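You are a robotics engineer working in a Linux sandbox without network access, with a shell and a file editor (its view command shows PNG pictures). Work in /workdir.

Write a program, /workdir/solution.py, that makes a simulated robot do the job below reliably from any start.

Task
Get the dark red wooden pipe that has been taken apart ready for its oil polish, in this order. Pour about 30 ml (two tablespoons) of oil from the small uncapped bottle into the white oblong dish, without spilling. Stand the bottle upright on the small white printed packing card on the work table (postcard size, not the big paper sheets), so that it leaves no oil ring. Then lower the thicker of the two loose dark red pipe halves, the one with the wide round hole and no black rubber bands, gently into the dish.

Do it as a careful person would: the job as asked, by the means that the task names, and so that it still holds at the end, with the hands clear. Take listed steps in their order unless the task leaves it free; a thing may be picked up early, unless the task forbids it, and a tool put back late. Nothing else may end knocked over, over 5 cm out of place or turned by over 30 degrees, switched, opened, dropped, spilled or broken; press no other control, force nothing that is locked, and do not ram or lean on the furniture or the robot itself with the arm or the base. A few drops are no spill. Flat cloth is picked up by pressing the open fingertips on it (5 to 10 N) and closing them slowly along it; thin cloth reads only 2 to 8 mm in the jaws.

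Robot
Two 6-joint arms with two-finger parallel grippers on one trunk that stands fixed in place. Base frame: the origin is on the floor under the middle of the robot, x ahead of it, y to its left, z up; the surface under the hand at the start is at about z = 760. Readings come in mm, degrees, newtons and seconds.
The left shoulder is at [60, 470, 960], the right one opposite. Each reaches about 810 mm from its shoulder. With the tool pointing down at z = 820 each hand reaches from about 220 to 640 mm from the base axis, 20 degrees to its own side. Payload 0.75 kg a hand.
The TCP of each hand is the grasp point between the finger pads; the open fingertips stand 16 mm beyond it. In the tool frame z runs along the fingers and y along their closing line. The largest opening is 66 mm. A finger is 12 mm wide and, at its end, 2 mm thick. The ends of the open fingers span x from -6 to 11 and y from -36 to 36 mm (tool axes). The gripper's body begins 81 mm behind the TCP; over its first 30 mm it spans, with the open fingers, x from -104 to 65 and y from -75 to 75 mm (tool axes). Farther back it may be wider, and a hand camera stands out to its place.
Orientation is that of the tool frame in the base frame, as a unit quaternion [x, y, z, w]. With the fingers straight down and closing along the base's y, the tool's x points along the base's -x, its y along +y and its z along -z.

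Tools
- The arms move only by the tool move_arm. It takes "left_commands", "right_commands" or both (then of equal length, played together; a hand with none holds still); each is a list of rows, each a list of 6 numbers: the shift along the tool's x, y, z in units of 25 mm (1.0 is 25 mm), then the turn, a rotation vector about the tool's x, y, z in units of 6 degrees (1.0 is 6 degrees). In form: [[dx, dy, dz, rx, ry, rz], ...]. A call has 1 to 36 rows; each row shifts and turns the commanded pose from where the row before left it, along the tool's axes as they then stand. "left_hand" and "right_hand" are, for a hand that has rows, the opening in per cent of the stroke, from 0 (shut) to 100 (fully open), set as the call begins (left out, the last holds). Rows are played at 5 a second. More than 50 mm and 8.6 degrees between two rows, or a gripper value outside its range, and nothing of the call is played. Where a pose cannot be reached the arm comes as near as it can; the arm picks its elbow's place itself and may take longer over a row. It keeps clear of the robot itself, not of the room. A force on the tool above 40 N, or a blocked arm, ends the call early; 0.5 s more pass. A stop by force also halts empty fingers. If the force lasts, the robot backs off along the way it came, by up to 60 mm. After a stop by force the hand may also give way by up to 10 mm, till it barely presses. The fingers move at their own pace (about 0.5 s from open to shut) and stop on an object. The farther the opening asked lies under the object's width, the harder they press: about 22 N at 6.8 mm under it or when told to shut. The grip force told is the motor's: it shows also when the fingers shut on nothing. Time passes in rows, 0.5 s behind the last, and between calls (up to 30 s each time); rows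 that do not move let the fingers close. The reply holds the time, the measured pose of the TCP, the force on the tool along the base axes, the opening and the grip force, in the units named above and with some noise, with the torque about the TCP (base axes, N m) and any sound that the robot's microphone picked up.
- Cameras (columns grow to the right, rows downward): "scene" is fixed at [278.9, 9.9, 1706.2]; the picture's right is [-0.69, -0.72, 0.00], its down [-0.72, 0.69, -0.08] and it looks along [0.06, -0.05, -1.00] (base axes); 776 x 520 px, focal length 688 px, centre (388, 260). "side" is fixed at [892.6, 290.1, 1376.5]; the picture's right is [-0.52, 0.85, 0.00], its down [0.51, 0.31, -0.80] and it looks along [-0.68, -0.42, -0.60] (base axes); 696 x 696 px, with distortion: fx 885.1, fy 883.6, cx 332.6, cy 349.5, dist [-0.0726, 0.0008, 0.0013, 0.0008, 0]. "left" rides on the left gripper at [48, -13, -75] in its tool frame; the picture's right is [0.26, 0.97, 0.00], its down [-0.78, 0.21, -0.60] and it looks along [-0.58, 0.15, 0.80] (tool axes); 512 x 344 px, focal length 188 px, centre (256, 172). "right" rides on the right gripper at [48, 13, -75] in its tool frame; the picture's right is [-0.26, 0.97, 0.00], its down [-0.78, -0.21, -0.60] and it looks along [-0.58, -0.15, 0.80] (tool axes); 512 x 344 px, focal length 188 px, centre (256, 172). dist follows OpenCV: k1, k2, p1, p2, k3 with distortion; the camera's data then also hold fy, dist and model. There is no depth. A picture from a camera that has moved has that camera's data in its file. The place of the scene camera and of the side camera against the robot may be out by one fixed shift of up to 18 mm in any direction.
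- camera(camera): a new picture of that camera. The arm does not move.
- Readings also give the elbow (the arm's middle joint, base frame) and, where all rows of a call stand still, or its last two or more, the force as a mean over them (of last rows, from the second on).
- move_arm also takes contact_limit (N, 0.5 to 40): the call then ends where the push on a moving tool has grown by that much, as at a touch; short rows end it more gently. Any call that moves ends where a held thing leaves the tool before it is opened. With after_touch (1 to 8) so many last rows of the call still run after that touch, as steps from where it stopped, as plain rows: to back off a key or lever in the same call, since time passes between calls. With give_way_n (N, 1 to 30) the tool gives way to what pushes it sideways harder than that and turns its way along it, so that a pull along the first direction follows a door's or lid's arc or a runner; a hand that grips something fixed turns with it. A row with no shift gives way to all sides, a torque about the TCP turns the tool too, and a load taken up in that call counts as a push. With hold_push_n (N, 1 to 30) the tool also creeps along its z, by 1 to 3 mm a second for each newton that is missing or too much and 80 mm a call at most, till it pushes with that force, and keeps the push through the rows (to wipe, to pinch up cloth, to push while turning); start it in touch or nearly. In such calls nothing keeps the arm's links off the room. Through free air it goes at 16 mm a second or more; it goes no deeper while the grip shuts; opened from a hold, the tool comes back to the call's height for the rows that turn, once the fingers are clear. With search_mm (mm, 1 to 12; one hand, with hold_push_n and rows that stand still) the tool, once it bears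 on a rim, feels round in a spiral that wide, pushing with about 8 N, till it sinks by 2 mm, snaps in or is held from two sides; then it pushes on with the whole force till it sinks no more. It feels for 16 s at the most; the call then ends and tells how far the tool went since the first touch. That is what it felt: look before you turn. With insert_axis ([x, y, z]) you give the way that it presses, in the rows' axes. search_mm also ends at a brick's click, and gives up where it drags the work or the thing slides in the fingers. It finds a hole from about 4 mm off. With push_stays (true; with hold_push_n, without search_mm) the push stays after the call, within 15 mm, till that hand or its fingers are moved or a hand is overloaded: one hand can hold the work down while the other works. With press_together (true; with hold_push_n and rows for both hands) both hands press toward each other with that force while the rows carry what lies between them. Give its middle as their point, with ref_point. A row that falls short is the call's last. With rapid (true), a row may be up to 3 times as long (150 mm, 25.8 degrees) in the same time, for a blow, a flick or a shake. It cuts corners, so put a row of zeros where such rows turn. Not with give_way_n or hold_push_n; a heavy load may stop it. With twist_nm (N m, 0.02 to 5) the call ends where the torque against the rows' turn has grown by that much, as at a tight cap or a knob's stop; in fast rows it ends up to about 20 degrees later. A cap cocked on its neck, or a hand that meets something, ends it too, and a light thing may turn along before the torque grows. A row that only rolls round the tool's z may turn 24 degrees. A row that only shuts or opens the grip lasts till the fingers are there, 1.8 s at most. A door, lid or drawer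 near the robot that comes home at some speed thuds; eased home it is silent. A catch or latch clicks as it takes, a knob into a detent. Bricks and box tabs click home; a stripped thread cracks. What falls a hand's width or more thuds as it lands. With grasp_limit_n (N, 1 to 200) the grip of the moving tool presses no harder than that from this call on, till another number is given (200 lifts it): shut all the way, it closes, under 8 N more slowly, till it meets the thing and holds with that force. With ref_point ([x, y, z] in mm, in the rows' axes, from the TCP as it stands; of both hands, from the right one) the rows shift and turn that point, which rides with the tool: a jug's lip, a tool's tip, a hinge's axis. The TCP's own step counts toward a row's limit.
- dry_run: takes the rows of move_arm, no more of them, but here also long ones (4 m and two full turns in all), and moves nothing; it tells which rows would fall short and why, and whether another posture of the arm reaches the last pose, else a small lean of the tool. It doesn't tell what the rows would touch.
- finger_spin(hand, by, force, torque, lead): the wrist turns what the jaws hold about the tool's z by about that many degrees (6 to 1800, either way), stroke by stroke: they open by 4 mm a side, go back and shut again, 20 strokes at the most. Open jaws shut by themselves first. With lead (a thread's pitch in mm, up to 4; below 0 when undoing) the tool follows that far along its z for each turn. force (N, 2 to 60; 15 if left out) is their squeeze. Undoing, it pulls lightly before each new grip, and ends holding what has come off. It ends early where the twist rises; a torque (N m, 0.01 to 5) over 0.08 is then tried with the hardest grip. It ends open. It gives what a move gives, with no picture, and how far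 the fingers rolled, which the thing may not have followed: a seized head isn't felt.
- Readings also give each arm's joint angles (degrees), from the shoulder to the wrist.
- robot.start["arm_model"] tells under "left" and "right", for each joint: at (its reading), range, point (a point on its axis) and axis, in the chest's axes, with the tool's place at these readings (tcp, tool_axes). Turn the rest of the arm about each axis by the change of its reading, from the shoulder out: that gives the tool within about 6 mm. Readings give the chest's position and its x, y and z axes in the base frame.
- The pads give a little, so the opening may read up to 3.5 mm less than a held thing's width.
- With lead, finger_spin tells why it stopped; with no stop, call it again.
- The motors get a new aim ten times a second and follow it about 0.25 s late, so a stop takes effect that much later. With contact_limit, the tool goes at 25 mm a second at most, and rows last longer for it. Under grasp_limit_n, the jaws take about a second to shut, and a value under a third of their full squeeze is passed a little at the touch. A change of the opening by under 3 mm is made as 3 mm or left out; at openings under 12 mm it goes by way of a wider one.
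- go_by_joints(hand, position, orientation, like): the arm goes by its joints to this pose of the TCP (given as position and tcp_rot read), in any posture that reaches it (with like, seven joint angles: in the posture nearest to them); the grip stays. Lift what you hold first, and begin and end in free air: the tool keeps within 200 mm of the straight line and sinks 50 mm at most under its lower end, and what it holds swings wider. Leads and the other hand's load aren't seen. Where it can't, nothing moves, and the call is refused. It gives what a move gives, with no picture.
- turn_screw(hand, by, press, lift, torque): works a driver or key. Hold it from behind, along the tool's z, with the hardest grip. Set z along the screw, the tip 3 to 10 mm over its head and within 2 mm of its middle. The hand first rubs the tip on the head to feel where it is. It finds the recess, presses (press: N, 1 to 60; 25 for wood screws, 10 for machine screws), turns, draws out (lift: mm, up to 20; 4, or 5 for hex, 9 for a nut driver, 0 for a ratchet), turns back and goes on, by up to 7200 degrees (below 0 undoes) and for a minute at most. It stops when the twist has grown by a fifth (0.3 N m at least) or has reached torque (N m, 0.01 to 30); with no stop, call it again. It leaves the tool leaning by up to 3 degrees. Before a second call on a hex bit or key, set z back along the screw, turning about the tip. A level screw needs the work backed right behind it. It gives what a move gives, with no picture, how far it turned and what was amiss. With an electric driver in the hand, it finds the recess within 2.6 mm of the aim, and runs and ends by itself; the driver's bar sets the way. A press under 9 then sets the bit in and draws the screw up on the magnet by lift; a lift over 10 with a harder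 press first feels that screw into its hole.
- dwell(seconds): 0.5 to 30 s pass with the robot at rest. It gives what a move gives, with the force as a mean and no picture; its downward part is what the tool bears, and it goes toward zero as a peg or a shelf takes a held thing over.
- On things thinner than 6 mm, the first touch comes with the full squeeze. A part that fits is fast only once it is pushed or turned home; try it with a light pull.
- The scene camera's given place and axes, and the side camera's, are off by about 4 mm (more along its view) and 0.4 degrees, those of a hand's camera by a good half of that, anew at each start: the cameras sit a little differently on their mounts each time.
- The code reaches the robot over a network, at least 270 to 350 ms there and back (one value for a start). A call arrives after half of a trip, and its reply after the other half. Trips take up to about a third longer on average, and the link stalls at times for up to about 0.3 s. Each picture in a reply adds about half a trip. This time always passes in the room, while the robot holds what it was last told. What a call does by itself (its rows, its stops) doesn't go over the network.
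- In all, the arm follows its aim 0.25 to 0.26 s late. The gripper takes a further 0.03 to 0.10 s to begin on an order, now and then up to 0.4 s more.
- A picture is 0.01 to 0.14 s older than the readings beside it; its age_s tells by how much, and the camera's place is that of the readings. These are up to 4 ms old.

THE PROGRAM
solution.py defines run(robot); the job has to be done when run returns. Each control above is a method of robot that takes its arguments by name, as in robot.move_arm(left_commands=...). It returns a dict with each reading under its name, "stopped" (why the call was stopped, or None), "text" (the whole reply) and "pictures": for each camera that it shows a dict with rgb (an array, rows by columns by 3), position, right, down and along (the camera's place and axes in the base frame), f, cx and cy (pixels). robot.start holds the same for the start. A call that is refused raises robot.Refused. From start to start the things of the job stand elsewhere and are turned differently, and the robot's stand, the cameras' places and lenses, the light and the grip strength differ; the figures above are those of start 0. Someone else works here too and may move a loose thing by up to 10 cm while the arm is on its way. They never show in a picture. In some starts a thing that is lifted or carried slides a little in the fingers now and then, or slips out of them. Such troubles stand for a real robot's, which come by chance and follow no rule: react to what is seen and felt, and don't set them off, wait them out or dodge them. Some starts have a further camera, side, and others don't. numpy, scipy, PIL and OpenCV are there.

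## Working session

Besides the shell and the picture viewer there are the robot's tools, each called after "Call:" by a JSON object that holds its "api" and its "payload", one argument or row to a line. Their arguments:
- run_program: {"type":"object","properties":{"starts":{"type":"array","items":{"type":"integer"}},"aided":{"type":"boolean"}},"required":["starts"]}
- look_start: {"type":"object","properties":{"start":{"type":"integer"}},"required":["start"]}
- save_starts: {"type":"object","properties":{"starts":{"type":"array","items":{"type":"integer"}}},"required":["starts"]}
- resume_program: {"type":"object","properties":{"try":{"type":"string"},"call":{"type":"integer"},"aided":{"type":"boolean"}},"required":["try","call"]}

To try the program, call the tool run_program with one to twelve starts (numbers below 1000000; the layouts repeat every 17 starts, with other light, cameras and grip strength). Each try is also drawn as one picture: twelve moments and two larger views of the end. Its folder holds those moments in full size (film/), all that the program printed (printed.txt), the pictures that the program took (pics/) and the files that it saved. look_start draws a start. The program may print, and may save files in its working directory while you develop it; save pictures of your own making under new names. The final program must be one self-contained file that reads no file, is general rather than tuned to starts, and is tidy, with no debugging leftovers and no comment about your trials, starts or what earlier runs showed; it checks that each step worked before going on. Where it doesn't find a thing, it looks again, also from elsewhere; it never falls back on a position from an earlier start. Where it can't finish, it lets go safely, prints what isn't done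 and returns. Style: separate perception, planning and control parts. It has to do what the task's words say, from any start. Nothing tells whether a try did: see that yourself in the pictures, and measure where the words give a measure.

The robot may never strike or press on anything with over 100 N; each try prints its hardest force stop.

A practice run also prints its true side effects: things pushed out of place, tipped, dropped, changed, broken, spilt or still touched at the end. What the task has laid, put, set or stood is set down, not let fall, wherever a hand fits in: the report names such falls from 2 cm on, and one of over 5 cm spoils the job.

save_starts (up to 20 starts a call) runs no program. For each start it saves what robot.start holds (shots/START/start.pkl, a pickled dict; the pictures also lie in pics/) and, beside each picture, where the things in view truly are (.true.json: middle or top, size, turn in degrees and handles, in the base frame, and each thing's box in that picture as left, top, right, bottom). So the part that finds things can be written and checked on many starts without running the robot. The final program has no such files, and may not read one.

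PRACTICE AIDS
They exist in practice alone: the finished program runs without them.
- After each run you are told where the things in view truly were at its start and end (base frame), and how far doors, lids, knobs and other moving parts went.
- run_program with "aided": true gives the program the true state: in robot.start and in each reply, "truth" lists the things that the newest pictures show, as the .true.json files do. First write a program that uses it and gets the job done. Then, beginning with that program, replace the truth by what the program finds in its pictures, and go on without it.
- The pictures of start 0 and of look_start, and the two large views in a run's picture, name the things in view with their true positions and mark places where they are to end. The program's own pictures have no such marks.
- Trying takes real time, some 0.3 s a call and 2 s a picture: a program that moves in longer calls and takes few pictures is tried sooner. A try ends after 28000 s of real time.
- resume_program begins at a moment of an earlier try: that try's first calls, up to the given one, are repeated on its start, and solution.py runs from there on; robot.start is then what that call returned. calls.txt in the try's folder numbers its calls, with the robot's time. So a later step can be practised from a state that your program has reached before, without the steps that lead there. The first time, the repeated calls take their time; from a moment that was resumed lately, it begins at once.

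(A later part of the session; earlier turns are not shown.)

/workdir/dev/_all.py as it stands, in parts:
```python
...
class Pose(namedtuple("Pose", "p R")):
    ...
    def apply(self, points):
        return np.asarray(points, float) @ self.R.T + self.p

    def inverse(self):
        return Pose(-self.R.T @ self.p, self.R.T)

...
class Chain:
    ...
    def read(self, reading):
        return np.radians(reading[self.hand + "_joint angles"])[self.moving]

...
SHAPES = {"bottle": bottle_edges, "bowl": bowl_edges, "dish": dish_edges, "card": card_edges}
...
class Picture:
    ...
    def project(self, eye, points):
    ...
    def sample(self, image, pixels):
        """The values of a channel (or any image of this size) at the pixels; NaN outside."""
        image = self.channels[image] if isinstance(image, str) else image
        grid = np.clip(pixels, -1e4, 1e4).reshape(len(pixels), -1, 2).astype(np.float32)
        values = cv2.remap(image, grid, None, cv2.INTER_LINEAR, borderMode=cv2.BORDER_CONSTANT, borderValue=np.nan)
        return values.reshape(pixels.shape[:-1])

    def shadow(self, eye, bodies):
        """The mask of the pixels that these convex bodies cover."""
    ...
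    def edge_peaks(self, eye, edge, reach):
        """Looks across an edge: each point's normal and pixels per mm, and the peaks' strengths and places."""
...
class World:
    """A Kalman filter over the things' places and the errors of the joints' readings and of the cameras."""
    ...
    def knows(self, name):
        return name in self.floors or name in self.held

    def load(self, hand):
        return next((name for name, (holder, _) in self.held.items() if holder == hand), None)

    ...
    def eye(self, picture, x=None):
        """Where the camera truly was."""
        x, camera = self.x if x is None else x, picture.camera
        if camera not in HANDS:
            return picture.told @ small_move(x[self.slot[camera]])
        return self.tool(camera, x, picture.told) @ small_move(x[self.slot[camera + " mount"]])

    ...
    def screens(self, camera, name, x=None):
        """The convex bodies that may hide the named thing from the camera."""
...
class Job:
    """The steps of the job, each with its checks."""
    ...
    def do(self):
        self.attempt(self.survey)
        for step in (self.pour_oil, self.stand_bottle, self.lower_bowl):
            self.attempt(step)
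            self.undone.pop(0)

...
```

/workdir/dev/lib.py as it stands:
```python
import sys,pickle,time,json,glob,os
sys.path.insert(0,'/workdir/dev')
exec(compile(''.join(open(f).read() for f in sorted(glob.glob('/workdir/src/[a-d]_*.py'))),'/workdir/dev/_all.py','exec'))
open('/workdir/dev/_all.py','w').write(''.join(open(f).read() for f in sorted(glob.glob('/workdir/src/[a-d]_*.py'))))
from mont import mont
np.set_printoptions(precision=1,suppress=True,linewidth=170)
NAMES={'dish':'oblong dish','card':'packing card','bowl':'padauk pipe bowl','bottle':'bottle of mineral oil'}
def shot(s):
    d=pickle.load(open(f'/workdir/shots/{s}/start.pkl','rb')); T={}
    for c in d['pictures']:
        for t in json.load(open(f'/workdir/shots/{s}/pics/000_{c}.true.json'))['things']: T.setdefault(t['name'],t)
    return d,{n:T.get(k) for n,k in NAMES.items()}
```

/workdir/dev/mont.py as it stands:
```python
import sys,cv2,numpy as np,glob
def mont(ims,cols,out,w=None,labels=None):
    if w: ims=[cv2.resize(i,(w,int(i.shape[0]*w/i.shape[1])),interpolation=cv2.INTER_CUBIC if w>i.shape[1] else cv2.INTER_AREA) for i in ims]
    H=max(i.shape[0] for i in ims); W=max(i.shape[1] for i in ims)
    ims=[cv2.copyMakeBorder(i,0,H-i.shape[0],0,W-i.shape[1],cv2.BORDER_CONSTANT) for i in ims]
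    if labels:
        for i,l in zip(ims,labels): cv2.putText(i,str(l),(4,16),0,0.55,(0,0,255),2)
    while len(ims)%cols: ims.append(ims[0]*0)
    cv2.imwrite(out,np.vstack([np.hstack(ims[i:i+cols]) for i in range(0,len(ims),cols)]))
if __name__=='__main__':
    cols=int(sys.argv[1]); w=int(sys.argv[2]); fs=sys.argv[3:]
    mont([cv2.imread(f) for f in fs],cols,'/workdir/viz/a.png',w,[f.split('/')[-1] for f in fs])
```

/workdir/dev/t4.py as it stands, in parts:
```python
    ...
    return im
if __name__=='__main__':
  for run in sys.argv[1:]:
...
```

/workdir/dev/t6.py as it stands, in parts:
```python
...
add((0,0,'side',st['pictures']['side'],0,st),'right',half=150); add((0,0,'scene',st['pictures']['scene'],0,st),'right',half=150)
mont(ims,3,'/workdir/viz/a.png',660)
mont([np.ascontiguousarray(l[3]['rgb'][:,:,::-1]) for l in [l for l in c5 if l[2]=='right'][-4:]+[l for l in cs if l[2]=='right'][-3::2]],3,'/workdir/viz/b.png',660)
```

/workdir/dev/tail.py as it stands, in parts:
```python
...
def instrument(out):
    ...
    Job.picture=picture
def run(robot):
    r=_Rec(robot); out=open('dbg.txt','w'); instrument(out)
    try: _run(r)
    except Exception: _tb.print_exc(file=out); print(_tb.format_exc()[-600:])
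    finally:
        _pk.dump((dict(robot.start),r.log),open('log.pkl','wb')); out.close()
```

View /workdir/runs/008_start2/film.png

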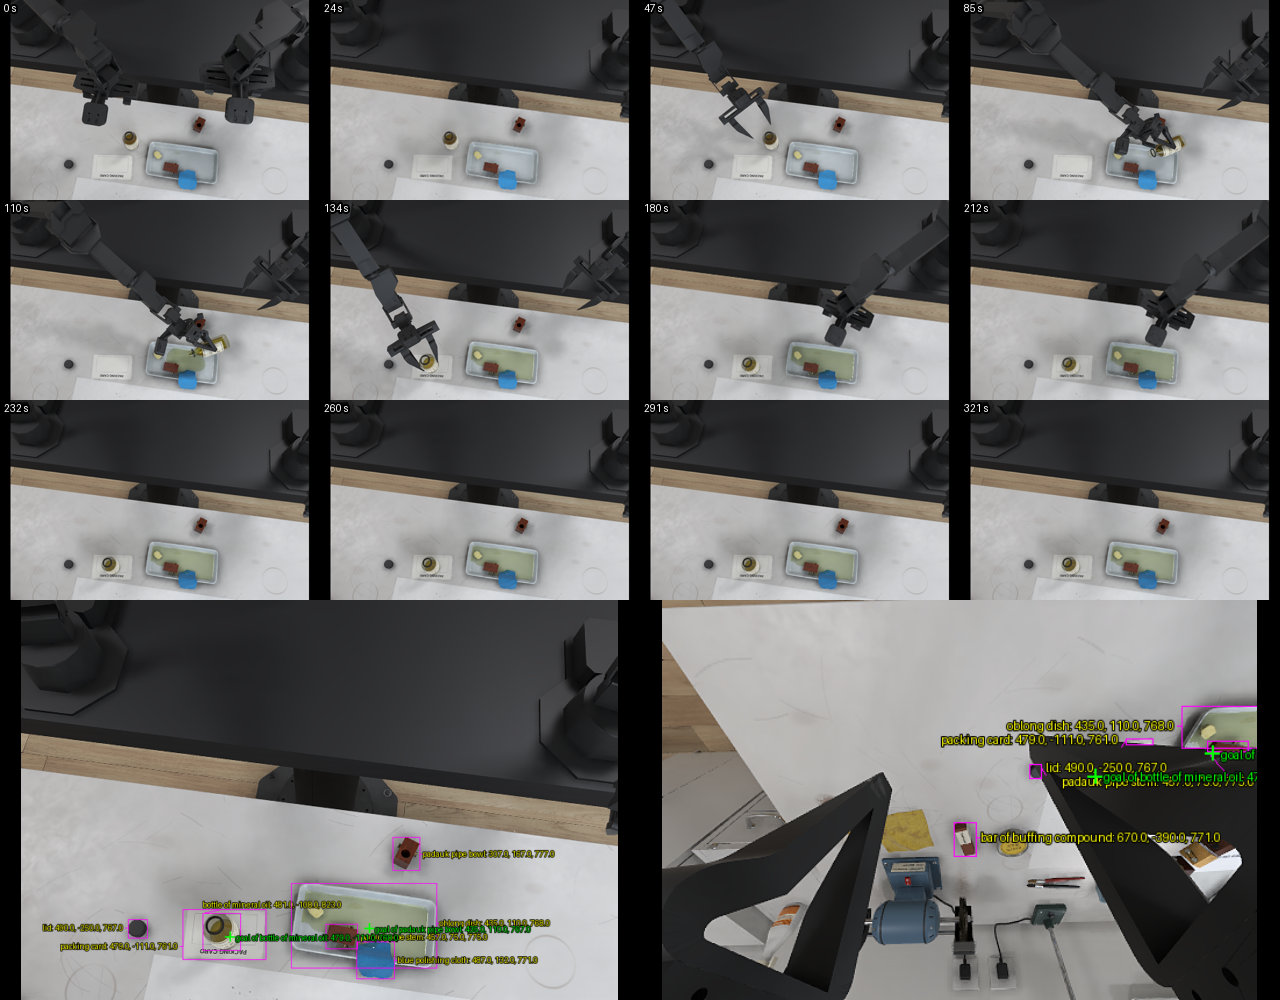

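```bash
cd /workdir; cut -c1-190 runs/008_start2/dbg.txt | sed -n 136,156p; grep "^grip" runs/008_start2/dbg.txt | tr '\n' ';'
cat > dev/replay.py <<'E'
"""replay a recorded run; draws the fit of the pictures whose call numbers are given"""
from lib import *
import lib
exec(open('/workdir/dev/tail.py').read().split('def run(robot)')[0])
class End(BaseException): pass
class Fake:
    class Refused(Exception): pass
    def __init__(s,run,stop=1e9):
        s.start,s.rec=pickle.load(open(glob.glob(f'/workdir/runs/{run}*/log.pkl')[0],'rb')); s.log=[]; s.stop=stop
    def __getattr__(s,n):
        def f(**k):
            if len(s.log)>=min(s.stop,len(s.rec)): raise End()
            m,kk,r=s.rec[len(s.log)]
            if m!=n or k.get('camera')!=kk.get('camera'): print('DIVERGED at',len(s.log)+1,n,k.get('camera'),'vs',m,kk.get('camera')); raise End()
            s.log.append(0); return r
        return f
def overlay(w,pic,rgb,z=2,names=None):
    im=cv2.resize(np.ascontiguousarray(rgb[:,:,::-1]),None,fx=z,fy=z,interpolation=cv2.INTER_CUBIC); eye=w.eye(pic)
    for n in names or SHAPES:
        if not w.knows(n): continue
        pose=w.pose(n); hid=pic.shadow(eye,w.screens(pic.camera,n))
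        for e in SHAPES[n](pose.inverse().apply(eye.p)):
            e=e._replace(points=pose.apply(e.points),along=e.along@pose.R.T,outward=e.outward@pose.R.T); px=pic.project(eye,e.points)
            nr,sc,s,pl=pic.edge_peaks(eye,e,3); ok=((s>.25)&(np.abs(pl)<1.3*np.maximum(1,.7*sc)[:,None])).any(1)
            for u,g,h in zip(px,ok,pic.sample(hid,px)):
                if h==h: cv2.circle(im,tuple(np.rint((u+.5)*z*8-4).astype(int)),9,(255,120,0) if h>.5 else (0,200,0) if g else (0,0,255),-1,cv2.LINE_AA,3)
    return im
def records(run): return pickle.load(open(glob.glob(f'/workdir/runs/{run}*/log.pkl')[0],'rb'))
if __name__=='__main__':
    want=list(map(int,sys.argv[2:])); f=Fake(sys.argv[1],max(want)); ims={}
    instrument(open('/tmp/replay.txt','w')); old=World.observe
    def observe(s,p,names,**k):
        r=old(s,p,names,**k)
        if getattr(p,'n',0) in want: ims[p.n]=overlay(s,p,f.rec[p.n-1][2]['pictures'][p.camera]['rgb'])
        return r
    World.observe=observe
    try: Job(f).do()
    except End: pass
    mont(list(ims.values()),2,'/workdir/viz/a.png',900,list(ims))
E
cd dev; python3 replay.py 008 21 24 27 33 115 118
```

```text
observe: #110 scene bowl+[301.7 152.1] dish+[435.7 109.5] card+[ 481.4 -111.8] bottle+[ 485.1 -108.4] z=761.6
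bowl_grip: left z [  0.   0. -10.] gap 7 [2.2s]
follow: 1 l t=176.7 p=[308.6 152.5 147.4] lack=[ 0.7 -2.9 -1.8] 0.4d q=[ 52.  14. 101.   0.  65.  33.] F=[-9.7, 12.9, 0.5] w=66.0
observe: #112 left bowl+[300.7 152.7] dish. card. bottle. off=[ 1.   0.7 -0.9 -1.9  0.8  2.4] z=761.9
follow: 2 l t=179.9 p=[310.8 147.5  94. ] lack=[-2.5  2.7 -8.1] 1.2d q=[ 52.  20. 105.   0.  55.  34.] F=[2.8, -3.3, 7.0] w=66.0
grip: left 50.0 w=50.0 g=0.0
observe: #115 left bowl+[300.7 152.6] dish. card. bottle. off=[ 1.   0.7 -1.  -1.8  0.8  2.6] z=762.0
follow: 2 l t=184.7 p=[311.1 146.   46.7] lack=[-2.9  4.1 -6.3] 0.8d q=[ 52.  25. 106.   0.  48.  34.] F=[1.9, -2.6, 6.6] w=50.0
observe: #117 left bowl+[301.  152.5] dish. card. bottle. off=[ 1.1  0.7 -1.  -1.7  0.6  2.7] z=761.9
nudge: l t=187.0 p=[308.2 149.9  27.2] lack=[ 0.4  0.  -1.3] 0.4d q=[ 52.  28. 107.  -0.  45.  34.] F=[1.0, -3.1, 5.8] w=50.0
grip: left 0 w=33.3 g=24.3
grip: left 66.0 w=66.0 g=0.0
follow: 4 l t=195.5 p=[306.3 154.2 133.9] lack=[ 1.7 -3.3 12.2] 1.6d q=[ 52.  16. 102.  -0.  64.  34.] F=[0.2, 0.9, -9.1] w=66.0
follow: 1 l t=198.7 p=[343.  397.2 298.9] lack=[-3.   2.3  3. ] 0.6d q=[ 14. -13. 104.   1.  89.  -0.] F=[13.9, -4.9, 4.3] w=66.0
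observe: #123 scene dish+[435.  110.1] card+[ 480.9 -111.2] bottle+[ 484.6 -107.8] z=761.9
observe: #124 scene bowl+[301.8 155.2] z=761.9
discover: bowl scene True
observe: #125 scene dish+[435. 110.] card+[ 480.9 -111.2] bottle+[ 484.6 -107.8] bowl+[301.8 155.2] z=761.9
bowl_grip: left z [  0.   0. -10.] gap 7 [2.2s]
follow: 1 l t=207.1 p=[309.4 154.5 150.6] lack=[ 0.  -1.9 -4.7] 0.5d q=[ 52.  14. 101.   0.  64.  33.] F=[-6.8, 8.5, 0.6] w=66.0
observe: #127 left dish. card. bottle. bowl+[301.7 155.1] off=[ 1.   0.8 -1.1 -2.   0.9  2.7] z=762.1
grip: right 0 w=43.9 g=24.4;grip: right 66.0 w=65.6 g=0.0;grip: left 50.0 w=50.0 g=0.0;grip: left 0 w=33.3 g=24.3;grip: left 66.0 w=66.0 g=0.0;grip: left 50.0 w=50.0 g=0.0;grip: left 0 w=33.3 g=24.1;grip: left 66.0 w=66.0 g=0.1;grip: left 50.0 w=50.0 g=0.1;grip: left 0 w=33.3 g=23.6;grip: left 66.0 w=66.0 g=0.2;grip: left 50.0 w=50.0 g=0.0;grip: left 0 w=33.3 g=24.1;grip: left 66.0 w=66.0 g=0.1;grip: left 50.0 w=50.0 g=0.0;grip: left 0 w=33.3 g=23.8;grip: left 66.0 w=66.0 g=0.0;The dish holds about 34 ml of oil.
```

```bash
cd /workdir && ls -la . src dev runs && wc -l src/*.py && cat build.sh && cat src/a_base.py
```

```text
.:
total 120
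drwxr-xr-x 10 agent agent  4096 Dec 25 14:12 .
drwxr-xr-x 22 root  root   4096 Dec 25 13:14 ..
drwxr-xr-x  2 agent agent  4096 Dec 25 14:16 __pycache__
-rwxr-xr-x  1 agent agent   151 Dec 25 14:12 build.sh
drwxr-xr-x  3 agent agent  4096 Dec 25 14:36 dev
drwxr-xr-x  2 agent agent  4096 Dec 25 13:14 pics
drwxr-xr-x 11 agent agent  4096 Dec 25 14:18 runs
drwxr-xr-x 19 agent agent  4096 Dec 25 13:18 shots
-rw-r--r--  1 agent agent 75173 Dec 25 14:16 solution.py
drwxr-xr-x  2 agent agent  4096 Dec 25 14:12 src
drwxr-xr-x  3 agent agent  4096 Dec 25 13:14 start0
drwxr-xr-x  2 agent agent  4096 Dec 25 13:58 viz

dev:
total 376
drwxr-xr-x  3 agent agent   4096 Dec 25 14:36 .
drwxr-xr-x 10 agent agent   4096 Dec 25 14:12 ..
drwxr-xr-x  2 agent agent   4096 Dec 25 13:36 __pycache__
-rw-r--r--  1 agent agent  72313 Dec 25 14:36 _all.py
-rw-r--r--  1 agent agent    238 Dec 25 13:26 crop.py
-rw-r--r--  1 agent agent   1265 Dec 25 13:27 geo.py
-rw-r--r--  1 agent agent   5424 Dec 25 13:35 h.py
-rw-r--r--  1 agent agent    228 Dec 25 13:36 held.pkl
-rw-r--r--  1 agent agent   1868 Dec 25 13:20 kin.py
-rw-r--r--  1 agent agent    780 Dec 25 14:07 lib.py
-rw-r--r--  1 agent agent    800 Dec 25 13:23 mont.py
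-rw-r--r--  1 agent agent   5747 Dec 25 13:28 per.py
-rw-r--r--  1 agent agent 214986 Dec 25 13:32 poses.pkl
-rw-r--r--  1 agent agent   2154 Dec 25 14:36 replay.py
-rw-r--r--  1 agent agent    600 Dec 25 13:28 t1.py
-rw-r--r--  1 agent agent   2800 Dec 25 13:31 t2.py
-rw-r--r--  1 agent agent   1231 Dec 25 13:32 t3.py
-rw-r--r--  1 agent agent   1956 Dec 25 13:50 t4.py
-rw-r--r--  1 agent agent   4041 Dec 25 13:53 t5.py
-rw-r--r--  1 agent agent   1826 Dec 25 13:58 t6.py
-rw-r--r--  1 agent agent   1128 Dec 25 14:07 t7.py
-rw-r--r--  1 agent agent   2428 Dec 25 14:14 t8.py
-rw-r--r--  1 agent agent   2860 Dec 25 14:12 tail.py

runs:
total 44
drwxr-xr-x 11 agent agent 4096 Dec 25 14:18 .
drwxr-xr-x 10 agent agent 4096 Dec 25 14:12 ..
drwxr-xr-x  4 agent agent 4096 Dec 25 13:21 002_start0
drwxr-xr-x  4 agent agent 4096 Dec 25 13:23 003_start0
drwxr-xr-x  4 agent agent 4096 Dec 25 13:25 004_start0
drwxr-xr-x  4 agent agent 4096 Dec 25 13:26 004_start15
drwxr-xr-x  4 agent agent 4096 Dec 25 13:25 004_start5
drwxr-xr-x  4 agent agent 4096 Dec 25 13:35 005_start0
drwxr-xr-x  4 agent agent 4096 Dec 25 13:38 006_start0
drwxr-xr-x  4 agent agent 4096 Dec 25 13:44 007_start0
drwxr-xr-x  4 agent agent 4096 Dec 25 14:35 008_start2

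src:
total 84
drwxr-xr-x  2 agent agent  4096 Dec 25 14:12 .
drwxr-xr-x 10 agent agent  4096 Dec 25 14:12 ..
-rw-r--r--  1 agent agent  6937 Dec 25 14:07 a_base.py
-rw-r--r--  1 agent agent 31712 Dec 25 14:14 b_perception.py
-rw-r--r--  1 agent agent 15819 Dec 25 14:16 c_planning.py
-rw-r--r--  1 agent agent 17845 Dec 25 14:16 d_control.py
  182 src/a_base.py
  599 src/b_perception.py
  280 src/c_planning.py
  390 src/d_control.py
 1451 total
#!/bin/bash
cd /workdir; cat src/[a-d]_*.py > solution.py
if [ "$1" = dev ]; then cat dev/tail.py >> solution.py; fi
python3 -m py_compile solution.py
"""Oil a wooden pipe: pour 30 ml into the dish, stand the bottle on the card, lay the pipe bowl in the dish.

The file has three parts. Perception fits the known shapes of the things to the pictures, and with
them the errors of the arms' joint readings. Planning picks grips, spots and paths that keep clear
of everything. Control moves the arms, and checks each step before it goes on.
Lengths are in mm, angles in radians, places in the robot's base frame.
"""
import itertools
from collections import namedtuple
from functools import lru_cache

import cv2
import numpy as np
from scipy import ndimage
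from scipy.spatial import cKDTree
from scipy.spatial.transform import Rotation

DEG = np.pi / 180
UP = np.array([0.0, 0.0, 1.0])
HANDS = ("left", "right")

OIL_WANTED = 30.0          # ml
PUDDLE_DEPTH = 2.2         # the depth to which the oil spreads on a flat floor
TABLE_Z = 760.0
FULL_OPENING = 66.0

DISH_HALF = (112.0, 55.0)
DISH_RIM_HALF = (110.2, 52.4)
DISH_FLOOR_HALF = (100.0, 43.0)
DISH_FLOOR_Z, DISH_RIM_Z, DISH_CONTENTS_Z = 4.0, 16.0, 28.0
CARD_HALF, CARD_Z = (63.5, 38.0), 1.8
BOTTLE_RADIUS, BOTTLE_HEIGHT, SHOULDER_Z = 23.0, 123.0, 90.0
OIL_RADIUS, OIL_BOTTOM_Z, LABEL_Z = 20.6, 3.0, 20.0
RING_RADIUS, RING_Z = 11.6, 108.0
BOWL_HALF = (22.2, 12.7)   # a wedge, tall at its -x end, where the hole is
BOWL_TALL, BOWL_LOW, BOWL_PINS_HALF = 34.7, 22.6, 18.5
HOLE_X, HOLE_RADIUS = -7.6, 7.3


class Failure(Exception):
    """A step that cannot be done."""


class Setback(Failure):
    """A step that did not work, and may be tried again."""


def unit(v):
    v = np.asarray(v, float)
    return v / np.maximum(np.linalg.norm(v, axis=-1, keepdims=True), 1e-12)


def turn(rotvec):
    return cv2.Rodrigues(np.asarray(rotvec, float))[0]


def yawed(angle):
    return turn(UP * angle)


def rotvec(matrix):
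    return Rotation.from_matrix(matrix).as_rotvec()


def bearing(v):
    return np.arctan2(v[1], v[0])


class Pose(namedtuple("Pose", "p R")):
    """A place and an orientation; the columns of R are the frame's axes."""

    def apply(self, points):
        return np.asarray(points, float) @ self.R.T + self.p

    def inverse(self):
        return Pose(-self.R.T @ self.p, self.R.T)

    def __matmul__(self, other):
        return Pose(self.apply(other.p), self.R @ other.R)

    def shifted(self, by):
        return Pose(self.p + by, self.R)

    def to(self, goal):
        """The shift and the rotation vector that lead to the goal."""
        return np.concatenate([goal.p - self.p, rotvec(goal.R @ self.R.T)])


def small_move(six):
    return Pose(np.asarray(six[:3], float), turn(six[3:]))


def read_pose(reading, hand):
    return Pose(np.array(reading[hand + "_position"], float),
                Rotation.from_quat(reading[hand + "_tcp_rot"]).as_matrix())


def slab(*sections):
    """The corners of a convex body, from its cross-sections (z, least x, most x, least y, most y)."""
    return np.array([[x, y, z] for z, x0, x1, y0, y1 in sections for x in (x0, x1) for y in (y0, y1)], float)


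def block(xs, ys, zs):
    return slab((zs[0], *xs, *ys), (zs[1], *xs, *ys))


PLATFORM = block((-300, 187), (-700, 700), (780, 852))
PALM = [block((-30, 28), (-75, 75), (-135, -81)), block((-125, -30), (-26, 26), (-155, -92)),
        block((28, 65), (-25, 25), (-97, -73)), block((-35, 35), (-35, 35), (-220, -135))]


def fingers(opening):
    y = opening / 2
    tip, middle, root = (17, -7, 10, y, y + 4), (-35, -20, 20, y, y + 22), (-81, -32, 32, y, y + 34)
    return [body * [1, side, 1] for body in (slab(tip, middle), slab(middle, root)) for side in (-1, 1)]


class Chain:
    """The kinematics of one arm: waist, shoulder, elbow, forearm roll, wrist pitch and wrist roll."""

    FOREARM_ROLL = 3
    LEVER = np.array([1.0, 1.0, 1.0, 120.0, 120.0, 120.0])

    def __init__(self, start, hand):
        model = start["arm_model"][hand]
        chest = Pose(np.array(start["chest position"], float), np.array(start["chest axes"], float).T)
        limits = np.radians(model["range"])
        self.hand = hand
        self.moving = np.flatnonzero(limits[:, 1] > limits[:, 0])
        self.limits = limits[self.moving] + [5 * DEG, -5 * DEG]
        self.zero = np.radians(model["at"])[self.moving]
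        self.points = chest.apply(np.array(model["point"])[self.moving])
        self.axes = unit(np.array(model["axis"])[self.moving] @ chest.R.T)
        self.tool = Pose(chest.apply(model["tcp"]),
                         Rotation.from_matrix(chest.R @ np.array(model["tool_axes"]).T).as_matrix())
        self.shoulder = self.points[1]

    def read(self, reading):
        return np.radians(reading[self.hand + "_joint angles"])[self.moving]

    def links(self, q):
        """The tool's pose, and a point and the direction of each joint's axis."""
        pose, points, axes = Pose(np.zeros(3), np.eye(3)), [], []
        for point, axis, angle in zip(self.points, self.axes, q - self.zero):
            points.append(pose.apply(point))
            axes.append(pose.R @ axis)
            step = turn(axis * angle)
            pose = pose @ Pose(point - step @ point, step)
        return pose @ self.tool, np.array(points), np.array(axes)

    def pose(self, q):
        return self.links(q)[0]

    def limbs(self, q):
        """The upper arm and the forearm as convex bodies."""
        _, points, axes = self.links(q)
        frames = [(points[1], points[2], 55), (points[2], points[4], 40)]
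        return [Pose(a, np.column_stack([axes[2], np.cross(unit(b - a), axes[2]), unit(b - a)])).apply(
            block((-half, half), (-half, half), (-25, np.linalg.norm(b - a) + 25))) for a, b, half in frames]

    def step(self, q, error, roll_damping):
        """The change of the joints that makes good a small error of the tool's pose."""
        pose, points, axes = self.links(q)
        slopes = np.vstack([np.cross(axes, pose.p - points).T, axes.T]) * self.LEVER[:, None]
        damping = np.full(6, 4.0)
        damping[self.FOREARM_ROLL] = roll_damping
        return np.linalg.solve(slopes.T @ slopes + np.diag(damping ** 2), slopes.T @ (error * self.LEVER))

    def solve(self, goal):
        """The joints that reach the goal, without rolling the forearm if that will do; None if out of reach."""
        swing = bearing(goal.apply(-100 * UP) - self.shoulder) - bearing(self.points[4] - self.shoulder)
        q = np.array([self.zero[0] + swing * np.sign(self.axes[0, 2]), 25 * DEG, 100 * DEG, 0, 0, 0])
        for roll_damping in (1e6, 4.0):
            for _ in range(20):
                error = self.pose(q).to(goal)
                step = self.step(q, error, roll_damping)
                if np.abs(step).max() < 2e-4:
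                    break
                q = np.clip(q + step * min(1, 0.7 / np.abs(step).max()), *self.limits.T)
            if np.linalg.norm(error[:3]) < 0.6 and np.linalg.norm(error[3:]) < 1.5 * DEG:
                return q
        return None
```

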